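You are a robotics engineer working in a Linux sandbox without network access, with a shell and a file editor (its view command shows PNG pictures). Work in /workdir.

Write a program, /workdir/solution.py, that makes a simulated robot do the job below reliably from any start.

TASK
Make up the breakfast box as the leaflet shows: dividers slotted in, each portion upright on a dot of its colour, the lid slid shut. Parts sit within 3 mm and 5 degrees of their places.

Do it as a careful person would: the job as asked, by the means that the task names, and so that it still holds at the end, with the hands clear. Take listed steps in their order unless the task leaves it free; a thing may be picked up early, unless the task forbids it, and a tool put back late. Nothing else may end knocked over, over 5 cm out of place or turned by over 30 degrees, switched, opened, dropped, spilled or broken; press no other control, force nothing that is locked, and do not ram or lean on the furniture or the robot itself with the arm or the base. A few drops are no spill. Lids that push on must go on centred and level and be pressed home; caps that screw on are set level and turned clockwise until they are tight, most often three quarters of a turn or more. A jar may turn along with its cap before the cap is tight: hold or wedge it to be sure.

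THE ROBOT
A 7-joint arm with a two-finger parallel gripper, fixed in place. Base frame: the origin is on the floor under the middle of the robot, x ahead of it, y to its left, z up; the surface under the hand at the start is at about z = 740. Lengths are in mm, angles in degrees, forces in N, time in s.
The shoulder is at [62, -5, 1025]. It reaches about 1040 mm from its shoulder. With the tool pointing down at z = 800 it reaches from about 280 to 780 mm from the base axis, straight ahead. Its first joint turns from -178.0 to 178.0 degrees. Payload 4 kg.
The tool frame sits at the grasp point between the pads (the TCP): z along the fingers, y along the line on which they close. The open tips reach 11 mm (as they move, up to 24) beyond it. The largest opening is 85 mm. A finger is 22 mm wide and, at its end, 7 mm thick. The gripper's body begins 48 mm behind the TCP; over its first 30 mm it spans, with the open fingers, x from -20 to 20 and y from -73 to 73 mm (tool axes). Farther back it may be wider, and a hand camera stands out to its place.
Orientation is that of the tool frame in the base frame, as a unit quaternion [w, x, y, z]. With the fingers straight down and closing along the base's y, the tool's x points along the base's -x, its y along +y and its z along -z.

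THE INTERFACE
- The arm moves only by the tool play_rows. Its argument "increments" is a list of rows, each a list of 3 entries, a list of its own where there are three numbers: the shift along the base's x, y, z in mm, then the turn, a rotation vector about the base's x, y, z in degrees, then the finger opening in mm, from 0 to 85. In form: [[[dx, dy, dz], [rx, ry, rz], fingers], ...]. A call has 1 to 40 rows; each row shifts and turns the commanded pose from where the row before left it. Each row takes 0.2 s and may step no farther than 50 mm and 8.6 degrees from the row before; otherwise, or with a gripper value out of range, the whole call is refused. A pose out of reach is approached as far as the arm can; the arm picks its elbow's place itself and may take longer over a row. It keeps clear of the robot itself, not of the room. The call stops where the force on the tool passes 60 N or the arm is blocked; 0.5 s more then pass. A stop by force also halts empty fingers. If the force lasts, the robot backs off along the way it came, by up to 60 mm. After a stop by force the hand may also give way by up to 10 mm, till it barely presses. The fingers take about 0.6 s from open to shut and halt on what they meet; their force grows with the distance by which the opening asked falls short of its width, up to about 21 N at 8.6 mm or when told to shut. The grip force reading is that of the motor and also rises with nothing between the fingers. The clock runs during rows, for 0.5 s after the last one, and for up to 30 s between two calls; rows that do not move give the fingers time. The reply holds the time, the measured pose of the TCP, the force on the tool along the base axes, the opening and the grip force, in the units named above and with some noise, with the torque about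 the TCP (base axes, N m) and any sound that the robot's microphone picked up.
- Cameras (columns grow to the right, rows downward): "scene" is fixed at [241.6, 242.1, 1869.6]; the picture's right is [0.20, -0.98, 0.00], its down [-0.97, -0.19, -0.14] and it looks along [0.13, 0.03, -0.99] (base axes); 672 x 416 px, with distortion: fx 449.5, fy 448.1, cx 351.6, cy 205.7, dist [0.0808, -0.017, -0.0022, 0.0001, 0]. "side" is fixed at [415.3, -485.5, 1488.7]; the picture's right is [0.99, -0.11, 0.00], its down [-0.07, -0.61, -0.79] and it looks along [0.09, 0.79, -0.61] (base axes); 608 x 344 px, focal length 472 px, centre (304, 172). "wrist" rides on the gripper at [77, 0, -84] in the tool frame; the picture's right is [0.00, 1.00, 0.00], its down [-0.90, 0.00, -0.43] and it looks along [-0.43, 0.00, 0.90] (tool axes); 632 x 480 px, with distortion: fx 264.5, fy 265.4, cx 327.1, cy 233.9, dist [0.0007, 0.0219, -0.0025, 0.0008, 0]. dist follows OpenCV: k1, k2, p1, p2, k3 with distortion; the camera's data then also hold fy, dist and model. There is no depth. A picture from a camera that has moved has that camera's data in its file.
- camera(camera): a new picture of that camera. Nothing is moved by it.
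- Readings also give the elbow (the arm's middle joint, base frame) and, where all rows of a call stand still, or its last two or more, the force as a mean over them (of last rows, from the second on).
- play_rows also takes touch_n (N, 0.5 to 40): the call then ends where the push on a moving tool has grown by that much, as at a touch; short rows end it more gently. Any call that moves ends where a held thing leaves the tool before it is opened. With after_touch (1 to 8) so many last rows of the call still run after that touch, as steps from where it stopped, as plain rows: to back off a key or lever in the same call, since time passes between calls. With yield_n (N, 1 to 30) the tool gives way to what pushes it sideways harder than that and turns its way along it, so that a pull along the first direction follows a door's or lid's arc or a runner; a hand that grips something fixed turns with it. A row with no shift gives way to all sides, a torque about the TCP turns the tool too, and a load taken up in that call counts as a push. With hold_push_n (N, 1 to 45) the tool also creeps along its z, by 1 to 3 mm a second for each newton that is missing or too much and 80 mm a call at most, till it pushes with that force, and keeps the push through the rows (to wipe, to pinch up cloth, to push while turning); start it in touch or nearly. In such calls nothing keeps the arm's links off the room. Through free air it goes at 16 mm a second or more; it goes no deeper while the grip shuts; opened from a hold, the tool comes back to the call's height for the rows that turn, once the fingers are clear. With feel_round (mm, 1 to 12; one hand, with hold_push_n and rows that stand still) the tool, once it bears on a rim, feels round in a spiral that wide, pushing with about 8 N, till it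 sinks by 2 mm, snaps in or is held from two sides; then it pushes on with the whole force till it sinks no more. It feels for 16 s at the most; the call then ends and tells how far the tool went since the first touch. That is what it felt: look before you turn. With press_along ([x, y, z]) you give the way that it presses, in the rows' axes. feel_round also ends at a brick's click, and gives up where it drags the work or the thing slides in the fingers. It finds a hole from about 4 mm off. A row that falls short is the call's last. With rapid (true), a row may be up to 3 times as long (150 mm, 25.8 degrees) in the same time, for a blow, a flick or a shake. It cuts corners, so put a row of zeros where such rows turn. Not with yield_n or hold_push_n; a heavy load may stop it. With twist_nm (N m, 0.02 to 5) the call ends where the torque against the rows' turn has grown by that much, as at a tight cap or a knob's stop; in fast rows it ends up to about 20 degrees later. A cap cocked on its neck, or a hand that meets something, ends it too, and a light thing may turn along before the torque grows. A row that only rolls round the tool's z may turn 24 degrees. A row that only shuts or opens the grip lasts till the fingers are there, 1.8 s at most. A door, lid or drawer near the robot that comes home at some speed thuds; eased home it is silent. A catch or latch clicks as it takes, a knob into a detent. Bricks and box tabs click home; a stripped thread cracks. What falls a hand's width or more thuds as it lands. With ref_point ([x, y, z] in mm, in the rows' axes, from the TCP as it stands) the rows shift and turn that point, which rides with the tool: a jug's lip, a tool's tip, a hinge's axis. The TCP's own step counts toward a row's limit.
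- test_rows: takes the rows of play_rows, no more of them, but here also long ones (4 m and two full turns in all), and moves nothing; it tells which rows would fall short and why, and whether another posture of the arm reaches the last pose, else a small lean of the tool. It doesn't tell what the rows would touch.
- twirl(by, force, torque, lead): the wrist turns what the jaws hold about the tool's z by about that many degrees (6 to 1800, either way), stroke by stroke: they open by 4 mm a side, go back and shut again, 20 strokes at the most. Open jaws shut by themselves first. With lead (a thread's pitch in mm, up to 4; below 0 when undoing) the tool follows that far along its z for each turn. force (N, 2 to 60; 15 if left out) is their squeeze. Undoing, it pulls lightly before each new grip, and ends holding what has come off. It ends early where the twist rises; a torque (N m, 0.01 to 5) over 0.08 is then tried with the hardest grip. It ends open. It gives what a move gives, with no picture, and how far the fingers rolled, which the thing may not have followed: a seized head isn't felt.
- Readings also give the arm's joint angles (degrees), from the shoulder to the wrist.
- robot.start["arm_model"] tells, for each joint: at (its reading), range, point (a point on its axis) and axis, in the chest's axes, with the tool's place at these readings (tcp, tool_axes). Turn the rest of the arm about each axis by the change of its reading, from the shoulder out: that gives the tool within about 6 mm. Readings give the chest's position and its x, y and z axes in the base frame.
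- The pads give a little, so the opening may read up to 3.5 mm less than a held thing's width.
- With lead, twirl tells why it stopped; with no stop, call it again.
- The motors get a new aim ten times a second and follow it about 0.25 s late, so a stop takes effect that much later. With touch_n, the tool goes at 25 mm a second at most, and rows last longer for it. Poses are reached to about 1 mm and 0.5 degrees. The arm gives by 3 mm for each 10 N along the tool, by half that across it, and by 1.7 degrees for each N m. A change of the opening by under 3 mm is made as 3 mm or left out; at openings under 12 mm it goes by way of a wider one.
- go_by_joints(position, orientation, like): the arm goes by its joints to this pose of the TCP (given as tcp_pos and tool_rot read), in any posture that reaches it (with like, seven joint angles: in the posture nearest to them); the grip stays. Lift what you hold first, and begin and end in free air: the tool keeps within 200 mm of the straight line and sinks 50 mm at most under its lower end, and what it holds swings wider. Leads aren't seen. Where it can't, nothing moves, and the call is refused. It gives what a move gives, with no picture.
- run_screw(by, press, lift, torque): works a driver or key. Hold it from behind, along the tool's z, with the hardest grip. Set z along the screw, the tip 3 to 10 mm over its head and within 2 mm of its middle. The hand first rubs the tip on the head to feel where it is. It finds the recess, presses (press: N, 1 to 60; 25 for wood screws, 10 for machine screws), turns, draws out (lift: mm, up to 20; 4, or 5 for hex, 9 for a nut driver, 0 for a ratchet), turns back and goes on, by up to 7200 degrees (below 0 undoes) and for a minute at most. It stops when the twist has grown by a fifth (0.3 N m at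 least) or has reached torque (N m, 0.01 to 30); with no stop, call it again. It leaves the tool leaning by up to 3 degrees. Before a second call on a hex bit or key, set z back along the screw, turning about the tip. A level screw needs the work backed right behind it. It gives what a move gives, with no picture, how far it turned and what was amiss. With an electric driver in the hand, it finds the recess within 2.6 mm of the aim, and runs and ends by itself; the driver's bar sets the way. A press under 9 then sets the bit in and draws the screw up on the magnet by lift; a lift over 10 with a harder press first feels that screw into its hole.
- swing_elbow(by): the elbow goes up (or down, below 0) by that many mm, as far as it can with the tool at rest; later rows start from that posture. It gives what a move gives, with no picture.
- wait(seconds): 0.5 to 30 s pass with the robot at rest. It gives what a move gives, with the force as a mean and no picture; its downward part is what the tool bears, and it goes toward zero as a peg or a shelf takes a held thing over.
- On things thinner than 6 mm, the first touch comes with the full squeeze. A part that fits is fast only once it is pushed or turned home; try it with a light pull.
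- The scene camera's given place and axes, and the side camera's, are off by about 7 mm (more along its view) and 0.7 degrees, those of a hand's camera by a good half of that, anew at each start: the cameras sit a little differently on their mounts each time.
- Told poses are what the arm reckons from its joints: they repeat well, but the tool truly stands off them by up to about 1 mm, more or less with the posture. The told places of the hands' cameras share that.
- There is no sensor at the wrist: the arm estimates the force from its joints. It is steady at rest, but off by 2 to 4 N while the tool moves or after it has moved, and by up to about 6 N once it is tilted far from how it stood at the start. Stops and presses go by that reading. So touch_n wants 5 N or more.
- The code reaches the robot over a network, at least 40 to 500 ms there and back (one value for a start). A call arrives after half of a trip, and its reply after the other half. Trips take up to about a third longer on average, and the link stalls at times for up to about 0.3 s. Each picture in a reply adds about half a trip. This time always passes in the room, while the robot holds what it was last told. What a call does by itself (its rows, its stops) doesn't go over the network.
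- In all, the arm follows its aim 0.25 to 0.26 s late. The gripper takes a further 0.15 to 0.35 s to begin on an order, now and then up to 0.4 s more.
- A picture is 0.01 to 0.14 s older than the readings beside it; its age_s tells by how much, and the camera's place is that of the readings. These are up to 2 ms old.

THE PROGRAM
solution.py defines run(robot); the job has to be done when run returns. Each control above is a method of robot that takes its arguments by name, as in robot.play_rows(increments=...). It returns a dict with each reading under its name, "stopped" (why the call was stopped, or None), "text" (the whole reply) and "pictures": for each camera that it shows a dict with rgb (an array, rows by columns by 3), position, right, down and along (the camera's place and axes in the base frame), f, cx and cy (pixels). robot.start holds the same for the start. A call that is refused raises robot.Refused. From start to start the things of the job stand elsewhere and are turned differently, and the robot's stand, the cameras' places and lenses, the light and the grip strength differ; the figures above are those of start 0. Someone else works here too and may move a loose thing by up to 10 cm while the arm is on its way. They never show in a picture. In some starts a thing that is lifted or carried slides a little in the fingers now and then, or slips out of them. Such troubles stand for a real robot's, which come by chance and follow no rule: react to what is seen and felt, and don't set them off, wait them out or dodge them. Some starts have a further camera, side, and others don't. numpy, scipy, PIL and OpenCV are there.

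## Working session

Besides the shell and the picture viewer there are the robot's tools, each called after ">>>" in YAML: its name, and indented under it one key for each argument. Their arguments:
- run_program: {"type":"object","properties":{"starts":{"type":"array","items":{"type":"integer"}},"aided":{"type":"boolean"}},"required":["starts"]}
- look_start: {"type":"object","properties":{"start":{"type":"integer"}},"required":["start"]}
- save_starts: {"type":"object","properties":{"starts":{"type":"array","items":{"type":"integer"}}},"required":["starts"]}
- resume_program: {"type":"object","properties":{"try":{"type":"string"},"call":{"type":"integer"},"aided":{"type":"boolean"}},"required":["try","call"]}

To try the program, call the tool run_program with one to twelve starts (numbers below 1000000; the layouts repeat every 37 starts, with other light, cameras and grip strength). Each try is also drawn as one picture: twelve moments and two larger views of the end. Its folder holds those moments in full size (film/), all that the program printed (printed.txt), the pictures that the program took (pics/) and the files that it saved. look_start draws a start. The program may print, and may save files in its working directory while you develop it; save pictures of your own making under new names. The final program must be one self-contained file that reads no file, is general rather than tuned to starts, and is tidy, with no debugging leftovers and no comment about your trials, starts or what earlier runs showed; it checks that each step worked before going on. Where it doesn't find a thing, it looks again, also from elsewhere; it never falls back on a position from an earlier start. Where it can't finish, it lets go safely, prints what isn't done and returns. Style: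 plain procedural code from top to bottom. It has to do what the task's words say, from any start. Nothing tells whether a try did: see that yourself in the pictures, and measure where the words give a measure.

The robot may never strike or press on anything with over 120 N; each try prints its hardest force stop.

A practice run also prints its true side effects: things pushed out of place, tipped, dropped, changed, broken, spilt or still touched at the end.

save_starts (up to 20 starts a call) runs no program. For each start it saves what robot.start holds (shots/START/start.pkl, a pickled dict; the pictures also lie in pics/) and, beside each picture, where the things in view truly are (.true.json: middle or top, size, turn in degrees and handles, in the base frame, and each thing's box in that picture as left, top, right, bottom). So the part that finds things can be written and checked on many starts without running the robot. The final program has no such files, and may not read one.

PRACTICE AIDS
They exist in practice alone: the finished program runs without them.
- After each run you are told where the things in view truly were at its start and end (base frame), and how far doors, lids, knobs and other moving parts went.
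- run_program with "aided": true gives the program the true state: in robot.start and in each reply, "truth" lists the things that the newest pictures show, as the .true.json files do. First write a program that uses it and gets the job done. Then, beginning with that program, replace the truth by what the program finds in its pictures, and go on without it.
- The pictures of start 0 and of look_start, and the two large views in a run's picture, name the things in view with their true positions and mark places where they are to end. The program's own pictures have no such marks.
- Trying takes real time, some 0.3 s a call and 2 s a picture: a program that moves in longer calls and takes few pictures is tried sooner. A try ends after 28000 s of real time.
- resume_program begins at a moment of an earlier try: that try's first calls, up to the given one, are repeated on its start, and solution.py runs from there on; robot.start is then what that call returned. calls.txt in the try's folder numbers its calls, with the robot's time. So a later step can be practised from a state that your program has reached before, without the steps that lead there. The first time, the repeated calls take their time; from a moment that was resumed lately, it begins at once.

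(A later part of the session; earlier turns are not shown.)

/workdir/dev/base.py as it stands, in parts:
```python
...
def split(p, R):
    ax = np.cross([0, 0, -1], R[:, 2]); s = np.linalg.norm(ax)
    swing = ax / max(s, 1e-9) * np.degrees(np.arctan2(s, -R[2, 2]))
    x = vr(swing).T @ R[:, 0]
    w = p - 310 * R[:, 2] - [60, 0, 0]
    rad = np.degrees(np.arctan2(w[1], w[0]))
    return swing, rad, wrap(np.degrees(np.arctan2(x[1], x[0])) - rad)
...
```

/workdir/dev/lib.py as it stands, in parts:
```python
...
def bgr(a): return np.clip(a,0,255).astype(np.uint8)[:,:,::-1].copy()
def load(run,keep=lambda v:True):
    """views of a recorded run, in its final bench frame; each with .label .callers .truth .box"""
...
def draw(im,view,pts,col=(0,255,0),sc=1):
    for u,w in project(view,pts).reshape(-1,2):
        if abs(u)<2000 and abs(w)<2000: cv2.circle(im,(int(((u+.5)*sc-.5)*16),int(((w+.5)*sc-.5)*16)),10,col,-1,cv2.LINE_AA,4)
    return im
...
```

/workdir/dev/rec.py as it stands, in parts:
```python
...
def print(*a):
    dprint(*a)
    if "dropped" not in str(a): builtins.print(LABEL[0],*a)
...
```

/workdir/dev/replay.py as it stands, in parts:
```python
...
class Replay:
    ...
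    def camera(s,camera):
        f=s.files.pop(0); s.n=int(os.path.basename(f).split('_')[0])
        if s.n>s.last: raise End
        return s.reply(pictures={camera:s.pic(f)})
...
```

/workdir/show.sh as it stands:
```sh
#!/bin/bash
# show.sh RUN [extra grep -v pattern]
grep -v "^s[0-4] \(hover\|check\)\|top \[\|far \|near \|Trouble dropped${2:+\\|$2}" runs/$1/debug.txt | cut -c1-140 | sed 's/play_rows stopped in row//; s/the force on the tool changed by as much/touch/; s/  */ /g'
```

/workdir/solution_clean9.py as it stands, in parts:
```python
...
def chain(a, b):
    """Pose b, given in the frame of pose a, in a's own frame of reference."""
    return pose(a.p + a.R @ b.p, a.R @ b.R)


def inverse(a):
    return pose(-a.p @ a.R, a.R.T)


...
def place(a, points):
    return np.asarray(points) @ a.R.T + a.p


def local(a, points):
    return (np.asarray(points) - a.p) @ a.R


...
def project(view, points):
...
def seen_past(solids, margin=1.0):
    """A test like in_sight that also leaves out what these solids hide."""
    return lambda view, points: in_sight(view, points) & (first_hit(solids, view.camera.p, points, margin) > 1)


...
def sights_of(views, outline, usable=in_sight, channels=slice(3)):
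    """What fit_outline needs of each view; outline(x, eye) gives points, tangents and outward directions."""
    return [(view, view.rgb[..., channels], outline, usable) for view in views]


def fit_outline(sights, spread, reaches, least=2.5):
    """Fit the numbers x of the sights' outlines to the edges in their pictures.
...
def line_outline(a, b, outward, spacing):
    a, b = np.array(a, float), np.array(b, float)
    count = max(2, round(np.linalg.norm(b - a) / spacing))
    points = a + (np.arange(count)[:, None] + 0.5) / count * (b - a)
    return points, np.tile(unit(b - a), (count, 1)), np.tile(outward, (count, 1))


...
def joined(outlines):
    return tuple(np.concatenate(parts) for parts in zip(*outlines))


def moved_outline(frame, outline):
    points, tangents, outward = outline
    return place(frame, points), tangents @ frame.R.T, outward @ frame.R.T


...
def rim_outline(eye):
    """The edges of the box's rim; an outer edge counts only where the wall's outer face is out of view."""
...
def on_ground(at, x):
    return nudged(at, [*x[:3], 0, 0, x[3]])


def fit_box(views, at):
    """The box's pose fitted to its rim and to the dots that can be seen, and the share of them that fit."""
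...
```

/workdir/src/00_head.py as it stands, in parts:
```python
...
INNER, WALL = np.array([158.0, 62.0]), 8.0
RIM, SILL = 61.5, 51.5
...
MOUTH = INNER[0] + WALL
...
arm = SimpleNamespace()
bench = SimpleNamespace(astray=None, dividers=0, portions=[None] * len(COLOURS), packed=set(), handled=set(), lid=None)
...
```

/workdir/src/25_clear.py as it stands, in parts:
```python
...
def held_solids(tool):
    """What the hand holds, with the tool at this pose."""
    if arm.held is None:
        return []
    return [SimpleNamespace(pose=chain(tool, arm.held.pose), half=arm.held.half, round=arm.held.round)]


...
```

```bash
cd /workdir && ./show.sh 070_start1059 | head -30; ./show.sh 067_start1053 | grep -n "shut\|Trouble"; cat src/80_lid.py
```

```text
p4 lag 816.0 [ 4.5 -0.5 -1.9] [ 0.1 -0.8 -0.1] [-2.5 0.3 7. ]
p4 lag 818.6 [ 8. -1. -3.5] [ 0.1 -1.5 0. ] [-2.2 0.1 12. ]
p4 set [0.3 0.4 7.7] [-2.1 0.1 11.8]
p4 lag 822.3 [ 8.1 -1. -3.4] [ 0.1 -1.7 -0. ] [-0.6 -0. 0.6]
p4 lag 824.5 [-8. 2.1 3.4] [-0.1 1.7 -0.1] [-1.1 0.1 -0.1]
p4 lettered [2.3 2.3 2.5]
p5 lag 1018.7 [ 5.8 -1.5 -2.5] [ 0.6 -1.4 0.4] [-0.6 0.1 10.1]
p5 set [0.7 1. 5.2] [0.5 0.2 8.5]
p5 lag 1022.1 [ 5.8 -1.5 -2.3] [ 0.4 -1.4 0.4] [-0.6 0.9 -0.4]
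p5 lettered [9.2 8. 4.5]
p5 held green 0.49 [-0.4 0.2 0.1] [-0. -0. 0.] true-seen None
p7 held white 0.49 [ 0.2 -0.1 0. ] [ 0. -0.1 0. ] true-seen None
p8 lettered [3.4 3.5 3.2]
chec check 0.57 0.77 [ 0.4 -0.8 -0. ] 2.93
chec check 0.55 0.63 [1.8 6.1 0. ] 2.43
shut handle 1.45 0.78
shut lid 0.93 [ -29.9 -200.7 -3.5] [-0. -0. 2.8]
shut grip [-1. 0. 0.] 7.72
shut grip [-1. 0. 0.] 7.72
shut hover 0.82 [-0.3 -0.1 0. ]
shut box 0.84 [-0.1 0.4 0.5] 0.38
shut in 0.74 [ 1. -1.3 1.6]
shut gap 0.83 [133.6 -0.3 66. ]
shut gap 0.79 [ 3.5 0.4 66.4]
19:shut handle 1.46 0.91
20:shut lid 0.96 [ 0.8 -192.7 -4.4] [ 0. -0. -0.]
21:shut grip [1. 0. 0.3] 2.64
22:shut grip [1. 0. 0.3] 2.64
23:shut hover 0.92 [-0.6 0. 0.4]
24:shut box 0.81 [-0.8 0.5 0.5] -0.97
25:shut in 0.33 [ 0.1 1.1 -4. ]
26:Trouble: the lid did not run into its grooves
27:shut handle 1.45 0.89
28:shut lid 0.96 [ 0.2 -191.7 -4.4] [ 0. -0. -0.2]
29:shut grip [1. 0. 0.3] 2.89
30:shut grip [1. 0. 0.3] 2.89
31:shut hover 0.9 [-0.8 0.1 0.5]
32:shut box 0.83 [-0.7 -0.4 0.4] 1.05
33:shut in 0.33 [-0.1 0.3 -3.3]
34:Trouble: the lid did not run into its grooves
35:shut handle 1.46 0.91
36:shut lid 0.96 [ 0.9 -191.5 -4.3] [ 0. -0. -0.5]
37:shut grip [1. 0. 0.3] 2.94
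38:shut grip [1. 0. 0.3] 2.94
39:shut hover 0.91 [-0.7 -0.2 0.4]
40:shut box 0.82 [-1. 0.2 0.7] -0.34
41:shut in 0.43 [-0.5 -0.4 -3. ]
42:shut gap 0.83 [133.3 0.1 66. ]
43:shut gap 0.77 [ 3.6 0.6 66.2]
# ----------------------------------------------------------------- the lid

def lid_handle(at):
    return block(at, Z * (LID[2] + HANDLE[2]) / 2, HANDLE)


def fit_lid(views, at, spread, reaches, hiding=()):
    """Fit the lid's plate and handle to the edges in the views; spread is for its shift and turn in its own axes."""
    plate = sights_of(views, lambda x, eye: block_outline(nudged(at, x), LID, eye, 6.0), seen_past(hiding))
    handle = sights_of(views, lambda x, eye: block_outline(lid_handle(nudged(at, x)).pose, HANDLE, eye, 3.0))
    x, share = fit_outline(plate + handle, spread, reaches)
    return nudged(at, x), share


def lid_at_rest(handle):
    """How the lid lies on what is under it, with its handle about at this pose."""
    flat = pose(handle.p * [1, 1, 0], turn(Z * heading(handle.R[:, 0])))
    plan = grid(-LID[:2] / 2, LID[:2] / 2, 4.0, 0.0).reshape(-1, 3)
    relief = relief_under(place(flat, plan), box_solids() + bench.racks)
    along, across, height = linprog(Z, A_ub=-plan - Z, b_ub=-relief, bounds=(None, None)).x
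    R = flat.R @ turn(np.degrees(np.arctan([across, -along, 0])))
    middle = handle.p - R[:, 2] * (LID[2] + HANDLE[2]) / 2
    return pose([*middle[:2], height + LID[2] / 2], R)


def spot_handle(views):
    """The pose of the lid's handle, a walnut block amid plain wood at any height, or None."""
    walnuts, woods = [walnut_in(view) for view in views], maps_of(views, "wood")
    core = np.array([(x, y, 0.1) for x in np.linspace(-20, 20, 5) for y in (-3, 3)])
    ring = ring_outline(np.zeros(3), 1.0, 16)[0]
    patterns = [np.vstack([core, ring * [40, 22, 0] - Z / 16]), ring * [55, 40, 0] + Z / 32]
    matches = []
    for height in np.linspace(MAT, RIM, 6) + LID[2] + HANDLE[2] / 2:
        points = grid((-480, -330), (560, 100), 4.0, height)
        plans = [mean_plan(views, images, points) for images in (walnuts, woods)]
        matches.append(peak_pose(*best_matches(plans, patterns, points, np.arange(-90, 90, 6.0)), points))
    fits = [fit_block(views, HANDLE, at, [4, 4, 6, 5, 5, 5], (6, 4, 2, 2)) for at, score in matches if score > 0.9]
    debug("handle", max(m[1] for m in matches), max([f[1] for f in fits], default=0.0))
    return max(fits, key=lambda fit: fit[1])[0] if fits else None


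def spot_lid(views):
    """The pose of the lid, taken as level where that fits nearly as well as a slant; or None."""
    handle = spot_handle(views)
    if not handle:
        return None
    flat = pose(handle.p - Z * (LID[2] + HANDLE[2]) / 2, turn(Z * heading(handle.R[:, 0])))
    fits = []
    for (start, slant), yaw in itertools.product(((flat, 0.01), (flat, 1.5), (lid_at_rest(handle), 1.0)), (0, 4, -4)):
        at, share = fit_lid(views, nudged(start, [0, 0, 0, 0, 0, yaw]), [3, 3, 3, 2 * slant, slant, 3], (12, 8, 4, 2),
                            box_walls())
        fits.append((share - 0.05 * (slant > 0.5), at))
    share, at = max(fits, key=lambda fit: fit[0])
    debug("lid", share, at.p, turn_of(at.R))
    return at if share > 0.62 else None


def find_lid():
    for x, y in ((0, -190), (250, -90), (0, -30), (-250, -170), (0, -190)):
        bench.lid = spot_lid([look_at((x + more, y, 0), 330.0, 90.0, 15.0) for more in (-40, 40)])
        if bench.lid:
            return
    raise Trouble("the lid was not found")


def lid_depth(at):
    """How far a lid's corners may reach into the grooves; 0 unless it lies in the box's mouth, lower than the rim."""
    along, across, up = local(at, place(bench.box, [MOUTH, 0, RIM]))
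    return max(0.0, along + LID[0] / 2 + 12) if abs(across) < 6 and 1 < up < 18 else 0.0


def lid_is_in():
    return bool(bench.lid) and lid_depth(bench.lid) > 85 and angle_between(bench.lid.R[:, 2], Z) < 4.5


def lid_place(along):
    """The lid in the box's grooves, its middle this far along."""
    return chain(bench.box, pose([along, 0, GROOVE + LID[2] / 2], np.eye(3)))


def lid_entering(depth, inset, rise, skew):
    """The lid askew at the box's mouth, its front corner leading and the other one a little higher.

    The leading corner is this deep in the box and this high over the sill; at the mouth,
    the lid's side is this far from the wall of the front groove.
    """
    across = inset + depth * math.tan(math.radians(skew)) - LID[1] / 2 - LID_PLAY
    corner = pose([MOUTH - depth, across, GROOVE + rise], turn(-Z * skew) @ turn(X * skew / 10))
    return chain(bench.box, chain(corner, pose(LID / 2, np.eye(3))))


def lid_over_rim(grip, side):
    """The lid just over the box and off to one side, where the hand camera sees the other side's rim."""
    return nudged(lid_place(190.0 if grip.R[0, 0] < 0 else 80.0), [0, 24.0 * side, 19.0, 0, 0, 0])


def lid_hold(yaws, tilts, places):
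    """Of these ways to hold the handle, the one with which the arm best reaches the lid and then places(grip)."""
    holds = []
    for yaw, tilt in itertools.product(yaws, tilts):
        R, width = tool_down(yaw, tilt), HANDLE[0 if yaw % 180 else 1]
        grip = pose(Z * (LID[2] / 2 + 2.5 + 11 * abs(R[2, 0])) - R[:, 2] * tip_reach(width), R)
        tools = [chain(at, grip) for at in (bench.lid, shifted(bench.lid, Z * 80), *places(grip))]
        margins = [min(reach_margin(tool), clearance(tool, width + 17, box_walls(), TABLE) + 5) for tool in tools]
        merit = min(8.0, *margins) - abs(tilt) / 10 - 20 * shunned(tools[0]) - 20 * shunned(tools[1])
        holds.append(SimpleNamespace(grip=grip, width=width, merit=merit))
    debug("grip", max(holds, key=lambda hold: hold.merit).grip.R[0], max(hold.merit for hold in holds))
    return max(holds, key=lambda hold: hold.merit)


def sliding_hold():
    return lid_hold((180, 0), range(-10, 35, 5),
                    lambda grip: (lid_entering(-10, 8, 19, 7), lid_over_rim(grip, 1), lid_place(135.0)))


def take_lid(hold):
    """Take the lid by its handle and lift it; one that hangs in the box's mouth is levelled and drawn out first."""
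    travel(shifted(chain(bench.lid, hold.grip), Z * 70), opening=85.0)
    seen, share = fit_lid([look()], bench.lid, [2, 2, 0.3, 0.01, 0.01, 0.5], (6, 3, 2), box_walls())
    debug("hover", share, local(bench.lid, seen.p))
    if share < 0.5:
        raise Trouble("the lid is no longer where it was")
    tool = chain(seen, hold.grip)
    set_fingers(hold.width + 17)
    reach_down(tool, 28.0, "lid's handle", seen.R[:, 2])
    bench.lid = None
    grasp("lid", block(inverse(hold.grip), np.zeros(3), LID), hold.width, hold.width - 15)
    if 0 < lid_depth(seen) < 90:
        eased = pose([*seen.p[:2], lid_place(0.0).p[2]], turn(Z * heading(seen.R[:, 0])))
        move(tool_for(eased), tool_for(shifted(eased, bench.box.R[:, 0] * lid_depth(seen))), step=4.0)
    move(shifted(arm.aim, Z * 80), step=8.0)


def lay_lid_back():
    """Bring a lid that lies badly for the arm back to where it first lay."""
    home, above = bench.lid_home, shifted(bench.lid_home, Z * 80)
    take_lid(lid_hold(range(0, 360, 90), range(-40, 45, 5), lambda grip: (home, above)))
    if move(tool_for(above), step=15.0, swivel=4.0):
        raise Trouble("the lid could not be brought back")
    lower(tool_for(home), 25.0, 8.0)
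    release(11.0)
    find_lid()


def measure_held_lid(view):
    seen, share = fit_lid([view], chain(view.tool, arm.held.pose), [2, 1, 2, 1, 2, 1], (10, 5, 3, 2))
    debug_held(view, seen, share)
    if share < 0.5:
        raise Trouble("the lid is not seen in the hand")
    arm.held.pose = chain(inverse(view.tool), seen)


def arm_solids():
    """Blocks round the arm's three long links."""
    joints = [shoulder(), place(arm.base, arm.reading["elbow"]), place(arm.at, -Z * WRIST_TO_TCP), arm.at.p]
    return [block(stand((a + b) / 2, unit(b - a)), np.zeros(3), (150, 150, np.linalg.norm(b - a) + 120))
            for a, b in zip(joints, joints[1:])]


def overview():
    """The scene camera's view, and a test for what the arm leaves open in it."""
    settle()
    return make_view(arm.robot.camera(camera="scene")["pictures"]["scene"], False), seen_past(arm_solids())


def box_drift(before):
    """How far the box has been pushed along since this overview; 0 where the arm hides it."""
    (first, was_open), (second, is_open) = before, overview()
    points = place(bench.box, grid((-150, -44), (60, 45), 4.0, 40.0)).reshape(-1, 3)
    points = points[was_open(first, points) & is_open(second, points)]
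    if len(points) < 150:
        return 0.0
    old = shade(sample(first.rgb, project(first, points)))
    shifts = np.arange(0.0, 61.0, 1.0)
    changes = np.array([shade(sample(second.rgb, project(second, points - shift * bench.box.R[:, 0]))) - old
                        for shift in shifts])
    drift = shifts[np.abs(changes - np.median(changes, axis=1, keepdims=True)).mean(axis=(1, 2)).argmin()]
    if drift: debug("drift", drift)
    return drift


def sight_mouth():
    """Measure the box past both sides of the held lid, with the arm much as it will stand to slide it in."""
    views = []
    for side in (1, -1):
        move(tool_for(lid_over_rim(inverse(arm.held.pose), side)), step=20.0)
        raise_elbow()
        views.append(look())
        measure_held_lid(views[-1])
    old = bench.box
    at, share = fit_box(views, bench.box)
    debug("box", share, local(old, at.p), turn_of(old.R.T @ at.R)[2] * 10)
    if share < 0.5:
        raise Trouble("the box is not seen beside the lid")
    bench.box = at


def enter_lid():
    """Set one corner of the lid against its groove, square the lid up and slide it in till the box bears it."""
    sight_mouth()
    move(tool_for(lid_entering(-10, 8, 19, 7)), step=15.0)
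    measure_held_lid(look())
    outside = tool_for(lid_entering(-10, 8, 3, 7))
    move(outside, step=5.0)
    before = overview()
    stopped = None
    for way in ((8, 8, 3, 7), (8, 8, 0, 7), (8, -2, 0, 7), (16, -2, 0, 5), (26, -1.2, 0, 0)):
        stopped = stopped or move(tool_for(lid_entering(*way)), step=2.0, swivel=0.6, touch_n=15.0)
    bench.box = nudged(bench.box, [0, -0.6, 0, 0, 0, -0.35])
    for along in (MOUTH + LID[0] / 2 - 30, 260.0, 200.0, 135.0):
        stopped = stopped or move(tool_for(lid_place(along)), step=5.0, touch_n=15.0)
        if stopped or (along > 150 and box_drift(before) > 14):
            break
    else:
        _, share = fit_box([look()], bench.box)
        debug("in", share, arm.force)
        if share > 0.35:
            bench.lid = lid_place(along)
            return release(11.0)
    move(tool_for(lid_place(MOUTH + LID[0] / 2 + 20)), step=8.0)
    raise Trouble("the lid did not run into its grooves")


def lid_gap():
    """Measure from above how far the lid is from shut."""
    free_hand()
    along = local(bench.box, bench.lid.p)[0]
    view = look_at(place(bench.box, [along / 2 - 20, 0, RIM]), 260.0, 90.0, 20.0)
    track_box(view)
    starts = [lid_handle(lid_place(along + more)).pose for more in (0, 10, -10, 20, 30)]
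    handle, share = max((fit_block([view], HANDLE, start, [5, 1, 1, 0.01, 0.01, 0.01], (8, 4, 2)) for start in starts),
                        key=lambda fit: fit[1])
    debug("gap", share, local(bench.box, handle.p))
    if share < 0.5:
        bench.lid = None
        raise Trouble("the lid is not seen on the box")
    along = local(bench.box, handle.p)[0]
    bench.lid = lid_place(along)
    return along - LID_SHUT


def push_lid(gap):
    """Push the lid home by its handle with the fingers shut."""
    start, end = LID_SHUT + gap + 7, LID_SHUT - 2.5

    def pusher(along, R):
        tip = np.array([along + HANDLE[0] / 2 + 11, 0, GROOVE + LID[2] + 4 + 7 * abs(R[1, 2])])
        return chain(bench.box, pose(tip - R[:, 2] * tip_reach(0.0), R))

    def merit(R):
        margins = [reach_margin(shifted(pusher(along, R), Z * up)) for along in (start, end) for up in (0, 45)]
        return min(8.0, *margins) - angle_between(R[:, 2], -Z) / 10

    R = max((turn(X * lean) @ tool_down(yaw) for yaw in (0.0, 180.0) for lean in range(0, 35, 5)), key=merit)
    travel(shifted(pusher(start, R), Z * 45), opening=0.0)
    reach_down(pusher(start, R), 25.0, "lid's handle")
    if not move(pusher(min(start, LID_SHUT + 8), R), step=5.0, touch_n=25.0):
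        move(pusher(end, R), step=2.0, touch_n=25.0)
    settle()
    along = LID_SHUT + max(0.0, local(bench.box, arm.at.p)[0] - local(bench.box, pusher(LID_SHUT, R).p)[0])
    bench.lid = lid_place(along)
    move(pusher(along + 5, R), step=5.0)


def shut_lid():
    if not lid_is_in():
        find_lid()
        track_box()
    if not lid_is_in():
        if sliding_hold().merit < 0 and np.linalg.norm(bench.lid.p - bench.lid_home.p) > 10:
            lay_lid_back()
        take_lid(sliding_hold())
        enter_lid()
    for _ in range(3):
        gap = lid_gap()
        if gap < 1.0:
            return
        push_lid(gap)
    raise Trouble("the lid does not slide home")
```

```bash
cd /workdir && for f in runs/*/debug.txt; do a=$(grep -h "shut in " $f | awk '{print $3}' | tr '\n' ' '); g=$(grep -h "shut grip" $f | tail -1 | sed 's/  */ /g' | cut -c10-40); [ -n "$a" ] && echo "$a $(dirname $f | cut -c6-) $g $(grep -c drift $f)"; done | sort -n | head -24; python3 - <<'E'
import pickle
d=pickle.load(open('/workdir/runs/067_start1053/views.pkl','rb'))
for v in d['views']:
    if v['callers'][1]=='enter_lid': print(round(v['time'],1),v['callers'][:2])
E
```

```text
0.33 0.33 0.43  067_start1053  [1. 0. 0.3] 2.94 0
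0.33 0.5  030_start54  [1. 0. 0.3] 2.53 0
0.5  056_start1016  [1. 0. 0.3] 2.7 0
0.5  066_start1034  [1. 0. 0.3] 6.5 0
0.5  066_start1042  [1. 0. 0.3] -18.95 0
0.55  062_start1024  [-1. 0. 0.] 8.0 0
0.56  062_start1025  [-1. 0. 0.] 8.0 0
0.56  066_start1046  [-1. 0. 0.] 8.0 0
0.57  056_start1015  [-1. 0. 0.] 8.0 0
0.57  062_start1021  [-1. 0. 0.] 8.0 0
0.58  067_start1052  [-1. 0. 0.] 8.0 0
0.59  062_start1028  [-1. 0. 0.] 8.0 0
0.59  066_start1043  [-1. 0. 0.] 8.0 0
0.59  066_start1047  [-1. 0. 0.1] 7.5 0
0.59  067_start1058  [-1. 0. 0.] 8.0 0
0.6  056_start1017  [-1. 0. 0.] 8.0 0
0.6  062_start1026  [-1. 0. 0.] 8.0 0
0.61  067_start1061  [-1. 0. 0.] 8.0 0
0.62  066_start1040  [-1. 0. 0.1] 7.5 0
0.62  066_start1048  [-1. 0. 0.] 8.0 0
0.62  067_start1057  [-1. 0. 0.] 8.0 0
0.63  066_start1044  [-1. 0. 0.] 8.0 0
0.63  068_start1063  [-1. 0. 0.] 8.0 0
0.64  066_start1039  [-1. 0. 0.] 8.0 0
1376.8 ['look', 'enter_lid']
1379.6 ['overview', 'enter_lid']
1402.8 ['look', 'enter_lid']
1465.9 ['look', 'enter_lid']
1468.6 ['overview', 'enter_lid']
1493.0 ['look', 'enter_lid']
1553.5 ['look', 'enter_lid']
1556.2 ['overview', 'enter_lid']
1579.2 ['look', 'enter_lid']
```

```bash
cd /workdir && sed -n '/^def fit_box/,/^def /p;/^def box_outline/,/^def /p;/^def track_box/,/^def /p' src/*.py; sed -n '/^def fit_outline/,/^def /p;/^def sights_of/,/^def /p;/^def seen_past/,/^def /p' src/*.py; cat > dev/t111.py <<'E'
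exec(open('/workdir/dev/lib.py').read())
ims=[]
for r in ('067_start1053','030_start54','066_start1042','062_start1024'):
    V=load(r,lambda v:v.callers[:2]==['look','enter_lid'])
    V=[v for v in V if v.rgb is not None and v.callers[:2]==['look','enter_lid']]
    v=V[1]; arm.held=v.held; bench.box=v.box
    at,share=fit_box([v],v.box); print(r,share,local(v.box,at.p))
    im=bgr(v.rgb); draw(im,v,box_outline(at,v.eye.p)[0]) if 0 else None
    ims.append(im)
cv2.imwrite('v/a.png',np.vstack([np.hstack(ims[:2]),np.hstack(ims[2:])]))
E
python3 dev/t111.py; ./show.sh 066_start1042 | grep "shut\|Trouble"
```

```text
def fit_box(views, at):
    """The box's pose fitted to its rim and to the dots that can be seen, and the share of them that fit."""
    bench.box = at

    def sights_in(view):
        hiding = held_solids(view.tool) + lid_solids()
        edges = rim_outline(local(at, view.camera.p))
        return (sights_of([view], lambda x, eye: moved_outline(on_ground(at, x), edges), seen_past(hiding), 0)
                + sights_of([view], lambda x, eye: moved_outline(on_ground(at, x), dots_outline()),
                            seen_past(hiding + box_solids(), 3.0)))

    x, share = fit_outline([sight for view in views for sight in sights_in(view)],
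                           [2, 2, 0.4 * len(views), 0.7], (12, 7, 3, 2), 3.0)
    return on_ground(at, x), share


def spot_rim(view, near):
def track_box(view=None):
    """Measure the box, which stands loose, in this view; without one, or if it is not there, look for it."""
    known = bench.box
    if view:
        bench.box, share = fit_box([view], known)
        if share > 0.6:
            return
    for distance, yaw, tilt in ((290.0, 0, 20), (380.0, 40, 25), (380.0, -40, 10)):
        view = look_at(known.p + Z * 30, distance, outward_yaw(known.p) + yaw, tilt)
        for start in (known, spot_rim(view, known)):
            bench.box, share = fit_box([view], start)
            if share > 0.6:
                return
    bench.box = known
    raise Trouble("the box was lost from sight")


# ------------------------------------------------ finding what has fallen

def scatter(count):
def seen_past(solids, margin=1.0):
    """A test like in_sight that also leaves out what these solids hide."""
    return lambda view, points: in_sight(view, points) & (first_hit(solids, view.camera.p, points, margin) > 1)


def sample(image, uv):
def sights_of(views, outline, usable=in_sight, channels=slice(3)):
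    """What fit_outline needs of each view; outline(x, eye) gives points, tangents and outward directions."""
    return [(view, view.rgb[..., channels], outline, usable) for view in views]


def fit_outline(sights, spread, reaches, least=2.5):
def fit_outline(sights, spread, reaches, least=2.5):
    """Fit the numbers x of the sights' outlines to the edges in their pictures.

    spread tells how far each number is likely to lie from 0. Returns x and the share
    of the usable outline that has an edge right on it.
    """
    spread = np.asarray(spread, float)
    x = np.zeros(len(spread))
    for reach in reaches:
        edges, expected = [], 0
        for view, image, outline, usable in sights:
            shape = outline(x, view.camera.p)
            seen = usable(view, shape[0]) & shape[2].any(axis=1)
            uv, normals, found = find_edges(view, image, shape, reach, least)
            edges.append((view, outline, uv, normals, found & seen))
            expected += seen.sum()

        def misses(x):
            return np.concatenate([np.sum((project(view, outline(x, view.camera.p)[0]) - uv) * normals, axis=1)[ok]
                                   for view, outline, uv, normals, ok in edges])

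        def residuals(x):
            gaps, scale = misses(x), max(0.5, reach / 4)
            return np.r_[np.sign(gaps) * scale * np.sqrt(np.log1p((gaps / scale) ** 2)), x / spread]

        x = least_squares(residuals, x, x_scale=spread, max_nfev=12).x
    return x, np.sum(np.abs(misses(x)) < 1.0) / (expected + 8)


def line_outline(a, b, outward, spacing):
067_start1053 0.3333333333333333 [-0.    0.21 -0.04]
Trouble: the purple portion slipped out of the fingers
Trouble: the black portion slipped out of the fingers
shut handle 1.44 0.74
shut lid 0.91 [ -0.9 -192.8 -3.8] [-0. 0. 0.]
shut grip [1. 0. 0.3] -18.95
shut grip [1. 0. 0.3] -18.95
shut hover 0.8 [-0.5 -0.7 -0.2]
shut held lid 0.74 [-0.5 0. 5.3] [-0.2 -0.5 -0.5] true-seen None
shut box 0.79 [ 0.6 -0.7 -0.2] 0.73
shut in 0.5 [ 0.9 0.1 -1.2]
shut gap 0.83 [134.4 -0.4 66. ]
shut gap 0.77 [ 3.9 -0.4 66.1]Traceback (most recent call last):
  File "/workdir/dev/t111.py", line 4, in <module>
    V=load(r,lambda v:v.callers[:2]==['look','enter_lid'])
  File "<string>", line 22, in load
IndexError: list index out of range
```

View /workdir/v/a.png

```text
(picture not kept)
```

```bash
cd /workdir && sed -n '/^def rim_outline/,/^def /p;/^def in_sight/,/^def /p' src/*.py; cat > dev/t111.py <<'E'
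exec(open('/workdir/dev/lib.py').read())
ims=[]
for r in ('067_start1053','066_start1034','066_start1042','062_start1024'):
    V=load(r,lambda v:v.callers[:2]==['look','enter_lid'])
    V=[v for v in V if v.rgb is not None and v.callers[:2]==['look','enter_lid']]
    v=V[1]; arm.held=v.held; bench.box=v.box; bench.lid=None
    at,share=fit_box([v],v.box); print(r,share,local(v.box,at.p))
    im=bgr(v.rgb); P=place(at,rim_outline(local(at,v.camera.p))[0]); ok=seen_past(held_solids(v.tool))(v,P)
    for u,w in project(v,P[ok]): cv2.circle(im,(int(u),int(w)),2,(0,255,0),-1)
    ims.append(im)
cv2.imwrite('v/a.png',np.vstack([np.hstack(ims[:2]),np.hstack(ims[2:])]))
E
python3 dev/t111.py
```

```text
def in_sight(view, points):
    """Which points lie in the picture and not behind the gripper."""
    uv = project(view, points)
    seen = np.all((uv > 3) & (uv < np.array(view.rgb.shape[1::-1]) - 4), axis=-1)
    if view.on_hand:
        eye = local(view.tool, view.camera.p)
        q = local(view.tool, points)
        for side in np.linspace(-13.0, 13.0, 5):
            part = (eye[0] - side) / np.maximum(eye[0] - q[..., 0], 1e-3)
            hit = eye + part[..., None] * (q - eye)
            finger = (hit[..., 2] < tip_reach(view.width) + 3) & (np.abs(hit[..., 1]) > view.width / 2 - 2)
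            seen &= ~((part < 1) & (finger | (hit[..., 2] < -35)))
    return seen


def first_hit(solids, eye, points, margin):
def rim_outline(eye):
    """The edges of the box's rim; an outer edge counts only where the wall's outer face is out of view."""
    edges = []
    for side, (more, out) in itertools.product((1, -1), ((0.0, -1), (WALL, 1))):
        (x, y), end = INNER + more, SILL if side > 0 else RIM
        along, across = side * out * ((out < 0) | (side * eye[:2] < (x, y)))
        edges.append(line_outline((2 - x, side * y, RIM), (x - 8, side * y, RIM), Y * across, 4.0))
        edges.append(line_outline((side * x, 6 - y, end), (side * x, y - 6, end), X * along, 3.0))
    return joined(edges)


def spot_box(view, low, high, height, yaws):
067_start1053 0.3333333333333333 [-0.    0.21 -0.04]
066_start1034 0.5 [-0.   -0.12  0.02]
066_start1042 0.5 [-0.    0.46 -0.03]
062_start1024 0.5520833333333334 [-0.    0.14  0.31]
```

View /workdir/v/a.png

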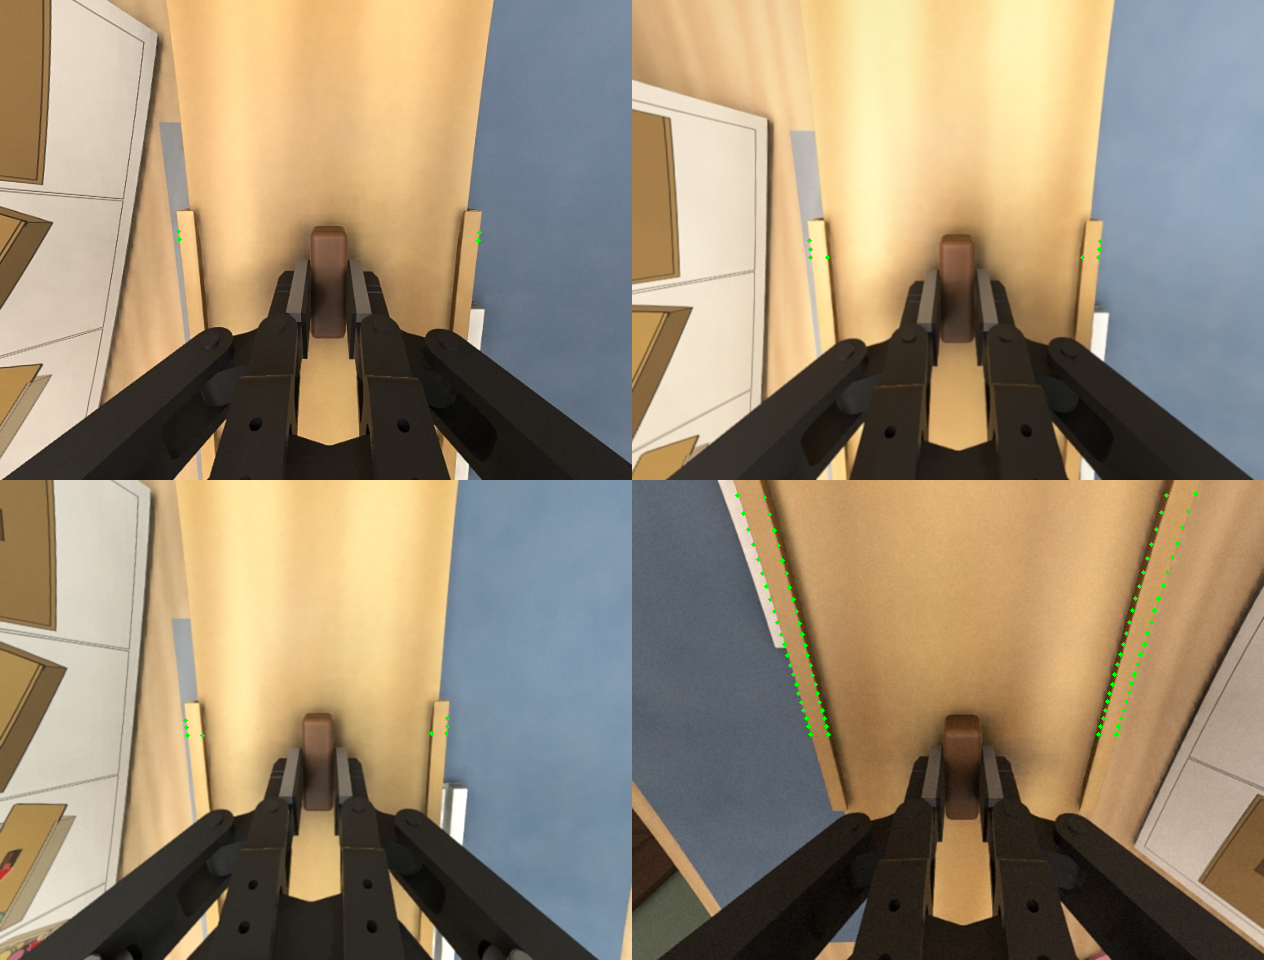

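```bash
cd /workdir && sed -n '/^def on_ground/,/^def /p;/^def find_edges/,/^def /p;/^def line_outline/,/^def /p' src/*.py; cat > dev/t112.py <<'E'
exec(open('/workdir/dev/lib.py').read())
def rims(view,ch,reaches,spread,least):
    edges = joined([line_outline((70, side * y, RIM), (MOUTH - 2, side * y, RIM), Y * side * out, 1.0)
                    for side in (1, -1) for y, out in ((INNER[1], -1), (INNER[1] + WALL, 1))])
    sights = sights_of([view], lambda x, eye: moved_outline(on_ground(bench.box, x), edges),in_sight,ch)
    return fit_outline(sights,spread,reaches,least)[1]
rows=[]
for f in sorted(glob.glob('runs/06[2-8]*/views.pkl')+glob.glob('runs/056*/views.pkl')):
    r=f.split('/')[1]
    try: V=load(r,lambda v:v.callers[:2]==['look','enter_lid'])
    except Exception: continue
    V=[v for v in V if v.rgb is not None and v.callers[:2]==['look','enter_lid']]
    if len(V)<2: continue
    row=[]
    for k in (1,0):
        v=V[k]; arm.held=V[1].held; bench.lid=None
        box=chain(v.tool,chain(inverse(V[1].tool),V[1].box))
        row.append(fit_box([v],box)[1]); bench.box=box
        row+=[rims(v,slice(3),(5,3,2),[0.01,1,0.4,0.1],2.5),rims(v,0,(5,3,2),[0.01,1,0.4,0.1],3.0)]
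    rows.append(row); print(r,round(V[1].tool.R[0,0]),np.array(row))
rows=np.array(rows); print(rows.min(0),rows.max(0))
E
python3 dev/t112.py
```

```text
def find_edges(view, image, outline, reach, least):
    """For each point of an outline the strongest edge within reach pixels across it.

    In a one-channel image only steps down toward the outside count. Returns the
    edges' pixels, the outline's normals and which points have an edge.
    """
    points, tangents, outward = outline
    uv = project(view, points)
    normals = unit(project(view, points + 0.5 * tangents) - uv)[:, ::-1] * [1, -1]
    normals *= np.where(np.sum(normals * (project(view, points + 0.5 * outward) - uv), axis=1) < 0, -1, 1)[:, None]
    steps = np.arange(-reach - 2, reach + 2.01, 0.5)
    slope = gaussian_filter1d(sample(image, uv[:, None] + normals[:, None] * steps[:, None]),
                              1.5, axis=1, order=1, mode="nearest") * 2
    strength = np.linalg.norm(slope, axis=2) if image.ndim == 3 else -slope
    peak = (strength[:, 1:-1] >= strength[:, :-2]) & (strength[:, 1:-1] > strength[:, 2:])
    merit = strength[:, 1:-1] * peak * (np.abs(steps[1:-1]) <= reach) * (1 - 0.5 * (steps[1:-1] / reach) ** 2)
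    best, rows = merit.argmax(axis=1) + 1, np.arange(len(uv))
    before, top, after = (strength[rows, best + k] for k in (-1, 0, 1))
    offset = steps[best] + 0.25 * np.clip((after - before) / np.maximum(2 * top - before - after, 1e-9), -1, 1)
    found = (merit.max(axis=1) > 0) & (top > least)
    return uv + normals * offset[:, None], normals, found


def sights_of(views, outline, usable=in_sight, channels=slice(3)):
def line_outline(a, b, outward, spacing):
    a, b = np.array(a, float), np.array(b, float)
    count = max(2, round(np.linalg.norm(b - a) / spacing))
    points = a + (np.arange(count)[:, None] + 0.5) / count * (b - a)
    return points, np.tile(unit(b - a), (count, 1)), np.tile(outward, (count, 1))


def ring_outline(centre, radius, count):
def on_ground(at, x):
    return nudged(at, [*x[:3], 0, 0, x[3]])


def fit_box(views, at):
056_start1011 -1 [0.71 0.83 0.81 0.   0.58 0.  ]
056_start1012 -1 [0.81 0.96 0.94 0.   0.6  0.  ]
056_start1013 -1 [0.76 0.94 0.9  0.   0.55 0.  ]
056_start1014 -1 [0.76 0.96 0.93 0.25 0.57 0.  ]
056_start1015 -1 [0.57 0.96 0.68 0.07 0.53 0.  ]
056_start1016 1 [0.5  0.89 0.89 0.21 0.32 0.  ]
056_start1017 -1 [0.6  0.8  0.75 0.01 0.54 0.  ]
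056_start1018 -1 [0.74 0.96 0.92 0.   0.44 0.  ]
062_start1019 -1 [0.76 0.96 0.86 0.23 0.29 0.  ]
062_start1020 -1 [0.67 0.94 0.72 0.01 0.57 0.01]
062_start1021 -1 [0.57 0.93 0.69 0.   0.5  0.  ]
062_start1022 -1 [0.68 0.88 0.79 0.   0.51 0.  ]
062_start1023 -1 [0.67 0.93 0.9  0.23 0.62 0.  ]
062_start1024 -1 [0.55 0.86 0.71 0.02 0.6  0.01]
062_start1025 -1 [0.56 0.89 0.7  0.03 0.53 0.  ]
062_start1026 -1 [0.6  0.92 0.71 0.23 0.55 0.  ]
062_start1028 -1 [0.59 0.86 0.82 0.23 0.52 0.  ]
063_start1027 -1 [0.68 0.89 0.84 0.   0.51 0.  ]
066_start1034 1 [0.5  0.89 0.89 0.   0.35 0.  ]
066_start1039 -1 [0.64 0.87 0.73 0.   0.51 0.  ]
066_start1040 -1 [0.62 0.96 0.73 0.   0.53 0.  ]
066_start1041 -1 [0.8  0.94 0.91 0.01 0.56 0.01]
066_start1042 1 [0.5  0.9  0.9  0.19 0.36 0.  ]
066_start1043 -1 [0.59 0.96 0.67 0.   0.53 0.  ]
066_start1044 -1 [0.63 0.94 0.75 0.   0.56 0.  ]
066_start1045 -1 [0.79 0.96 0.91 0.   0.5  0.  ]
066_start1046 -1 [0.56 0.77 0.67 0.   0.52 0.  ]
066_start1047 -1 [0.59 0.9  0.73 0.02 0.65 0.05]
066_start1048 -1 [0.62 0.94 0.7  0.05 0.6  0.02]
066_start1049 -1 [0.8  0.96 0.92 0.   0.51 0.  ]
067_start1050 -1 [0.8  0.96 0.93 0.05 0.63 0.04]
067_start1051 -1 [0.77 0.93 0.9  0.   0.52 0.  ]
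067_start1052 -1 [0.58 0.85 0.75 0.   0.55 0.  ]
067_start1053 1 [0.33 0.89 0.89 0.   0.35 0.  ]
067_start1054 -1 [0.66 0.8  0.77 0.   0.26 0.  ]
067_start1055 -1 [0.64 0.82 0.78 0.01 0.62 0.  ]
067_start1056 -1 [0.82 0.96 0.87 0.01 0.51 0.02]
067_start1057 -1 [0.62 0.92 0.76 0.01 0.53 0.01]
067_start1058 -1 [0.59 0.95 0.71 0.01 0.52 0.  ]
067_start1060 -1 [0.76 0.94 0.94 0.   0.53 0.  ]
067_start1061 -1 [0.61 0.92 0.68 0.02 0.53 0.02]
068_start1059 -1 [0.78 0.94 0.9  0.   0.52 0.  ]
068_start1062 -1 [0.66 0.89 0.72 0.03 0.53 0.01]
068_start1063 -1 [0.63 0.96 0.71 0.01 0.58 0.02]
068_start1064 -1 [0.66 0.89 0.81 0.   0.54 0.  ]
[0.33 0.77 0.67 0.   0.26 0.  ] [0.82 0.96 0.94 0.25 0.65 0.05]
```

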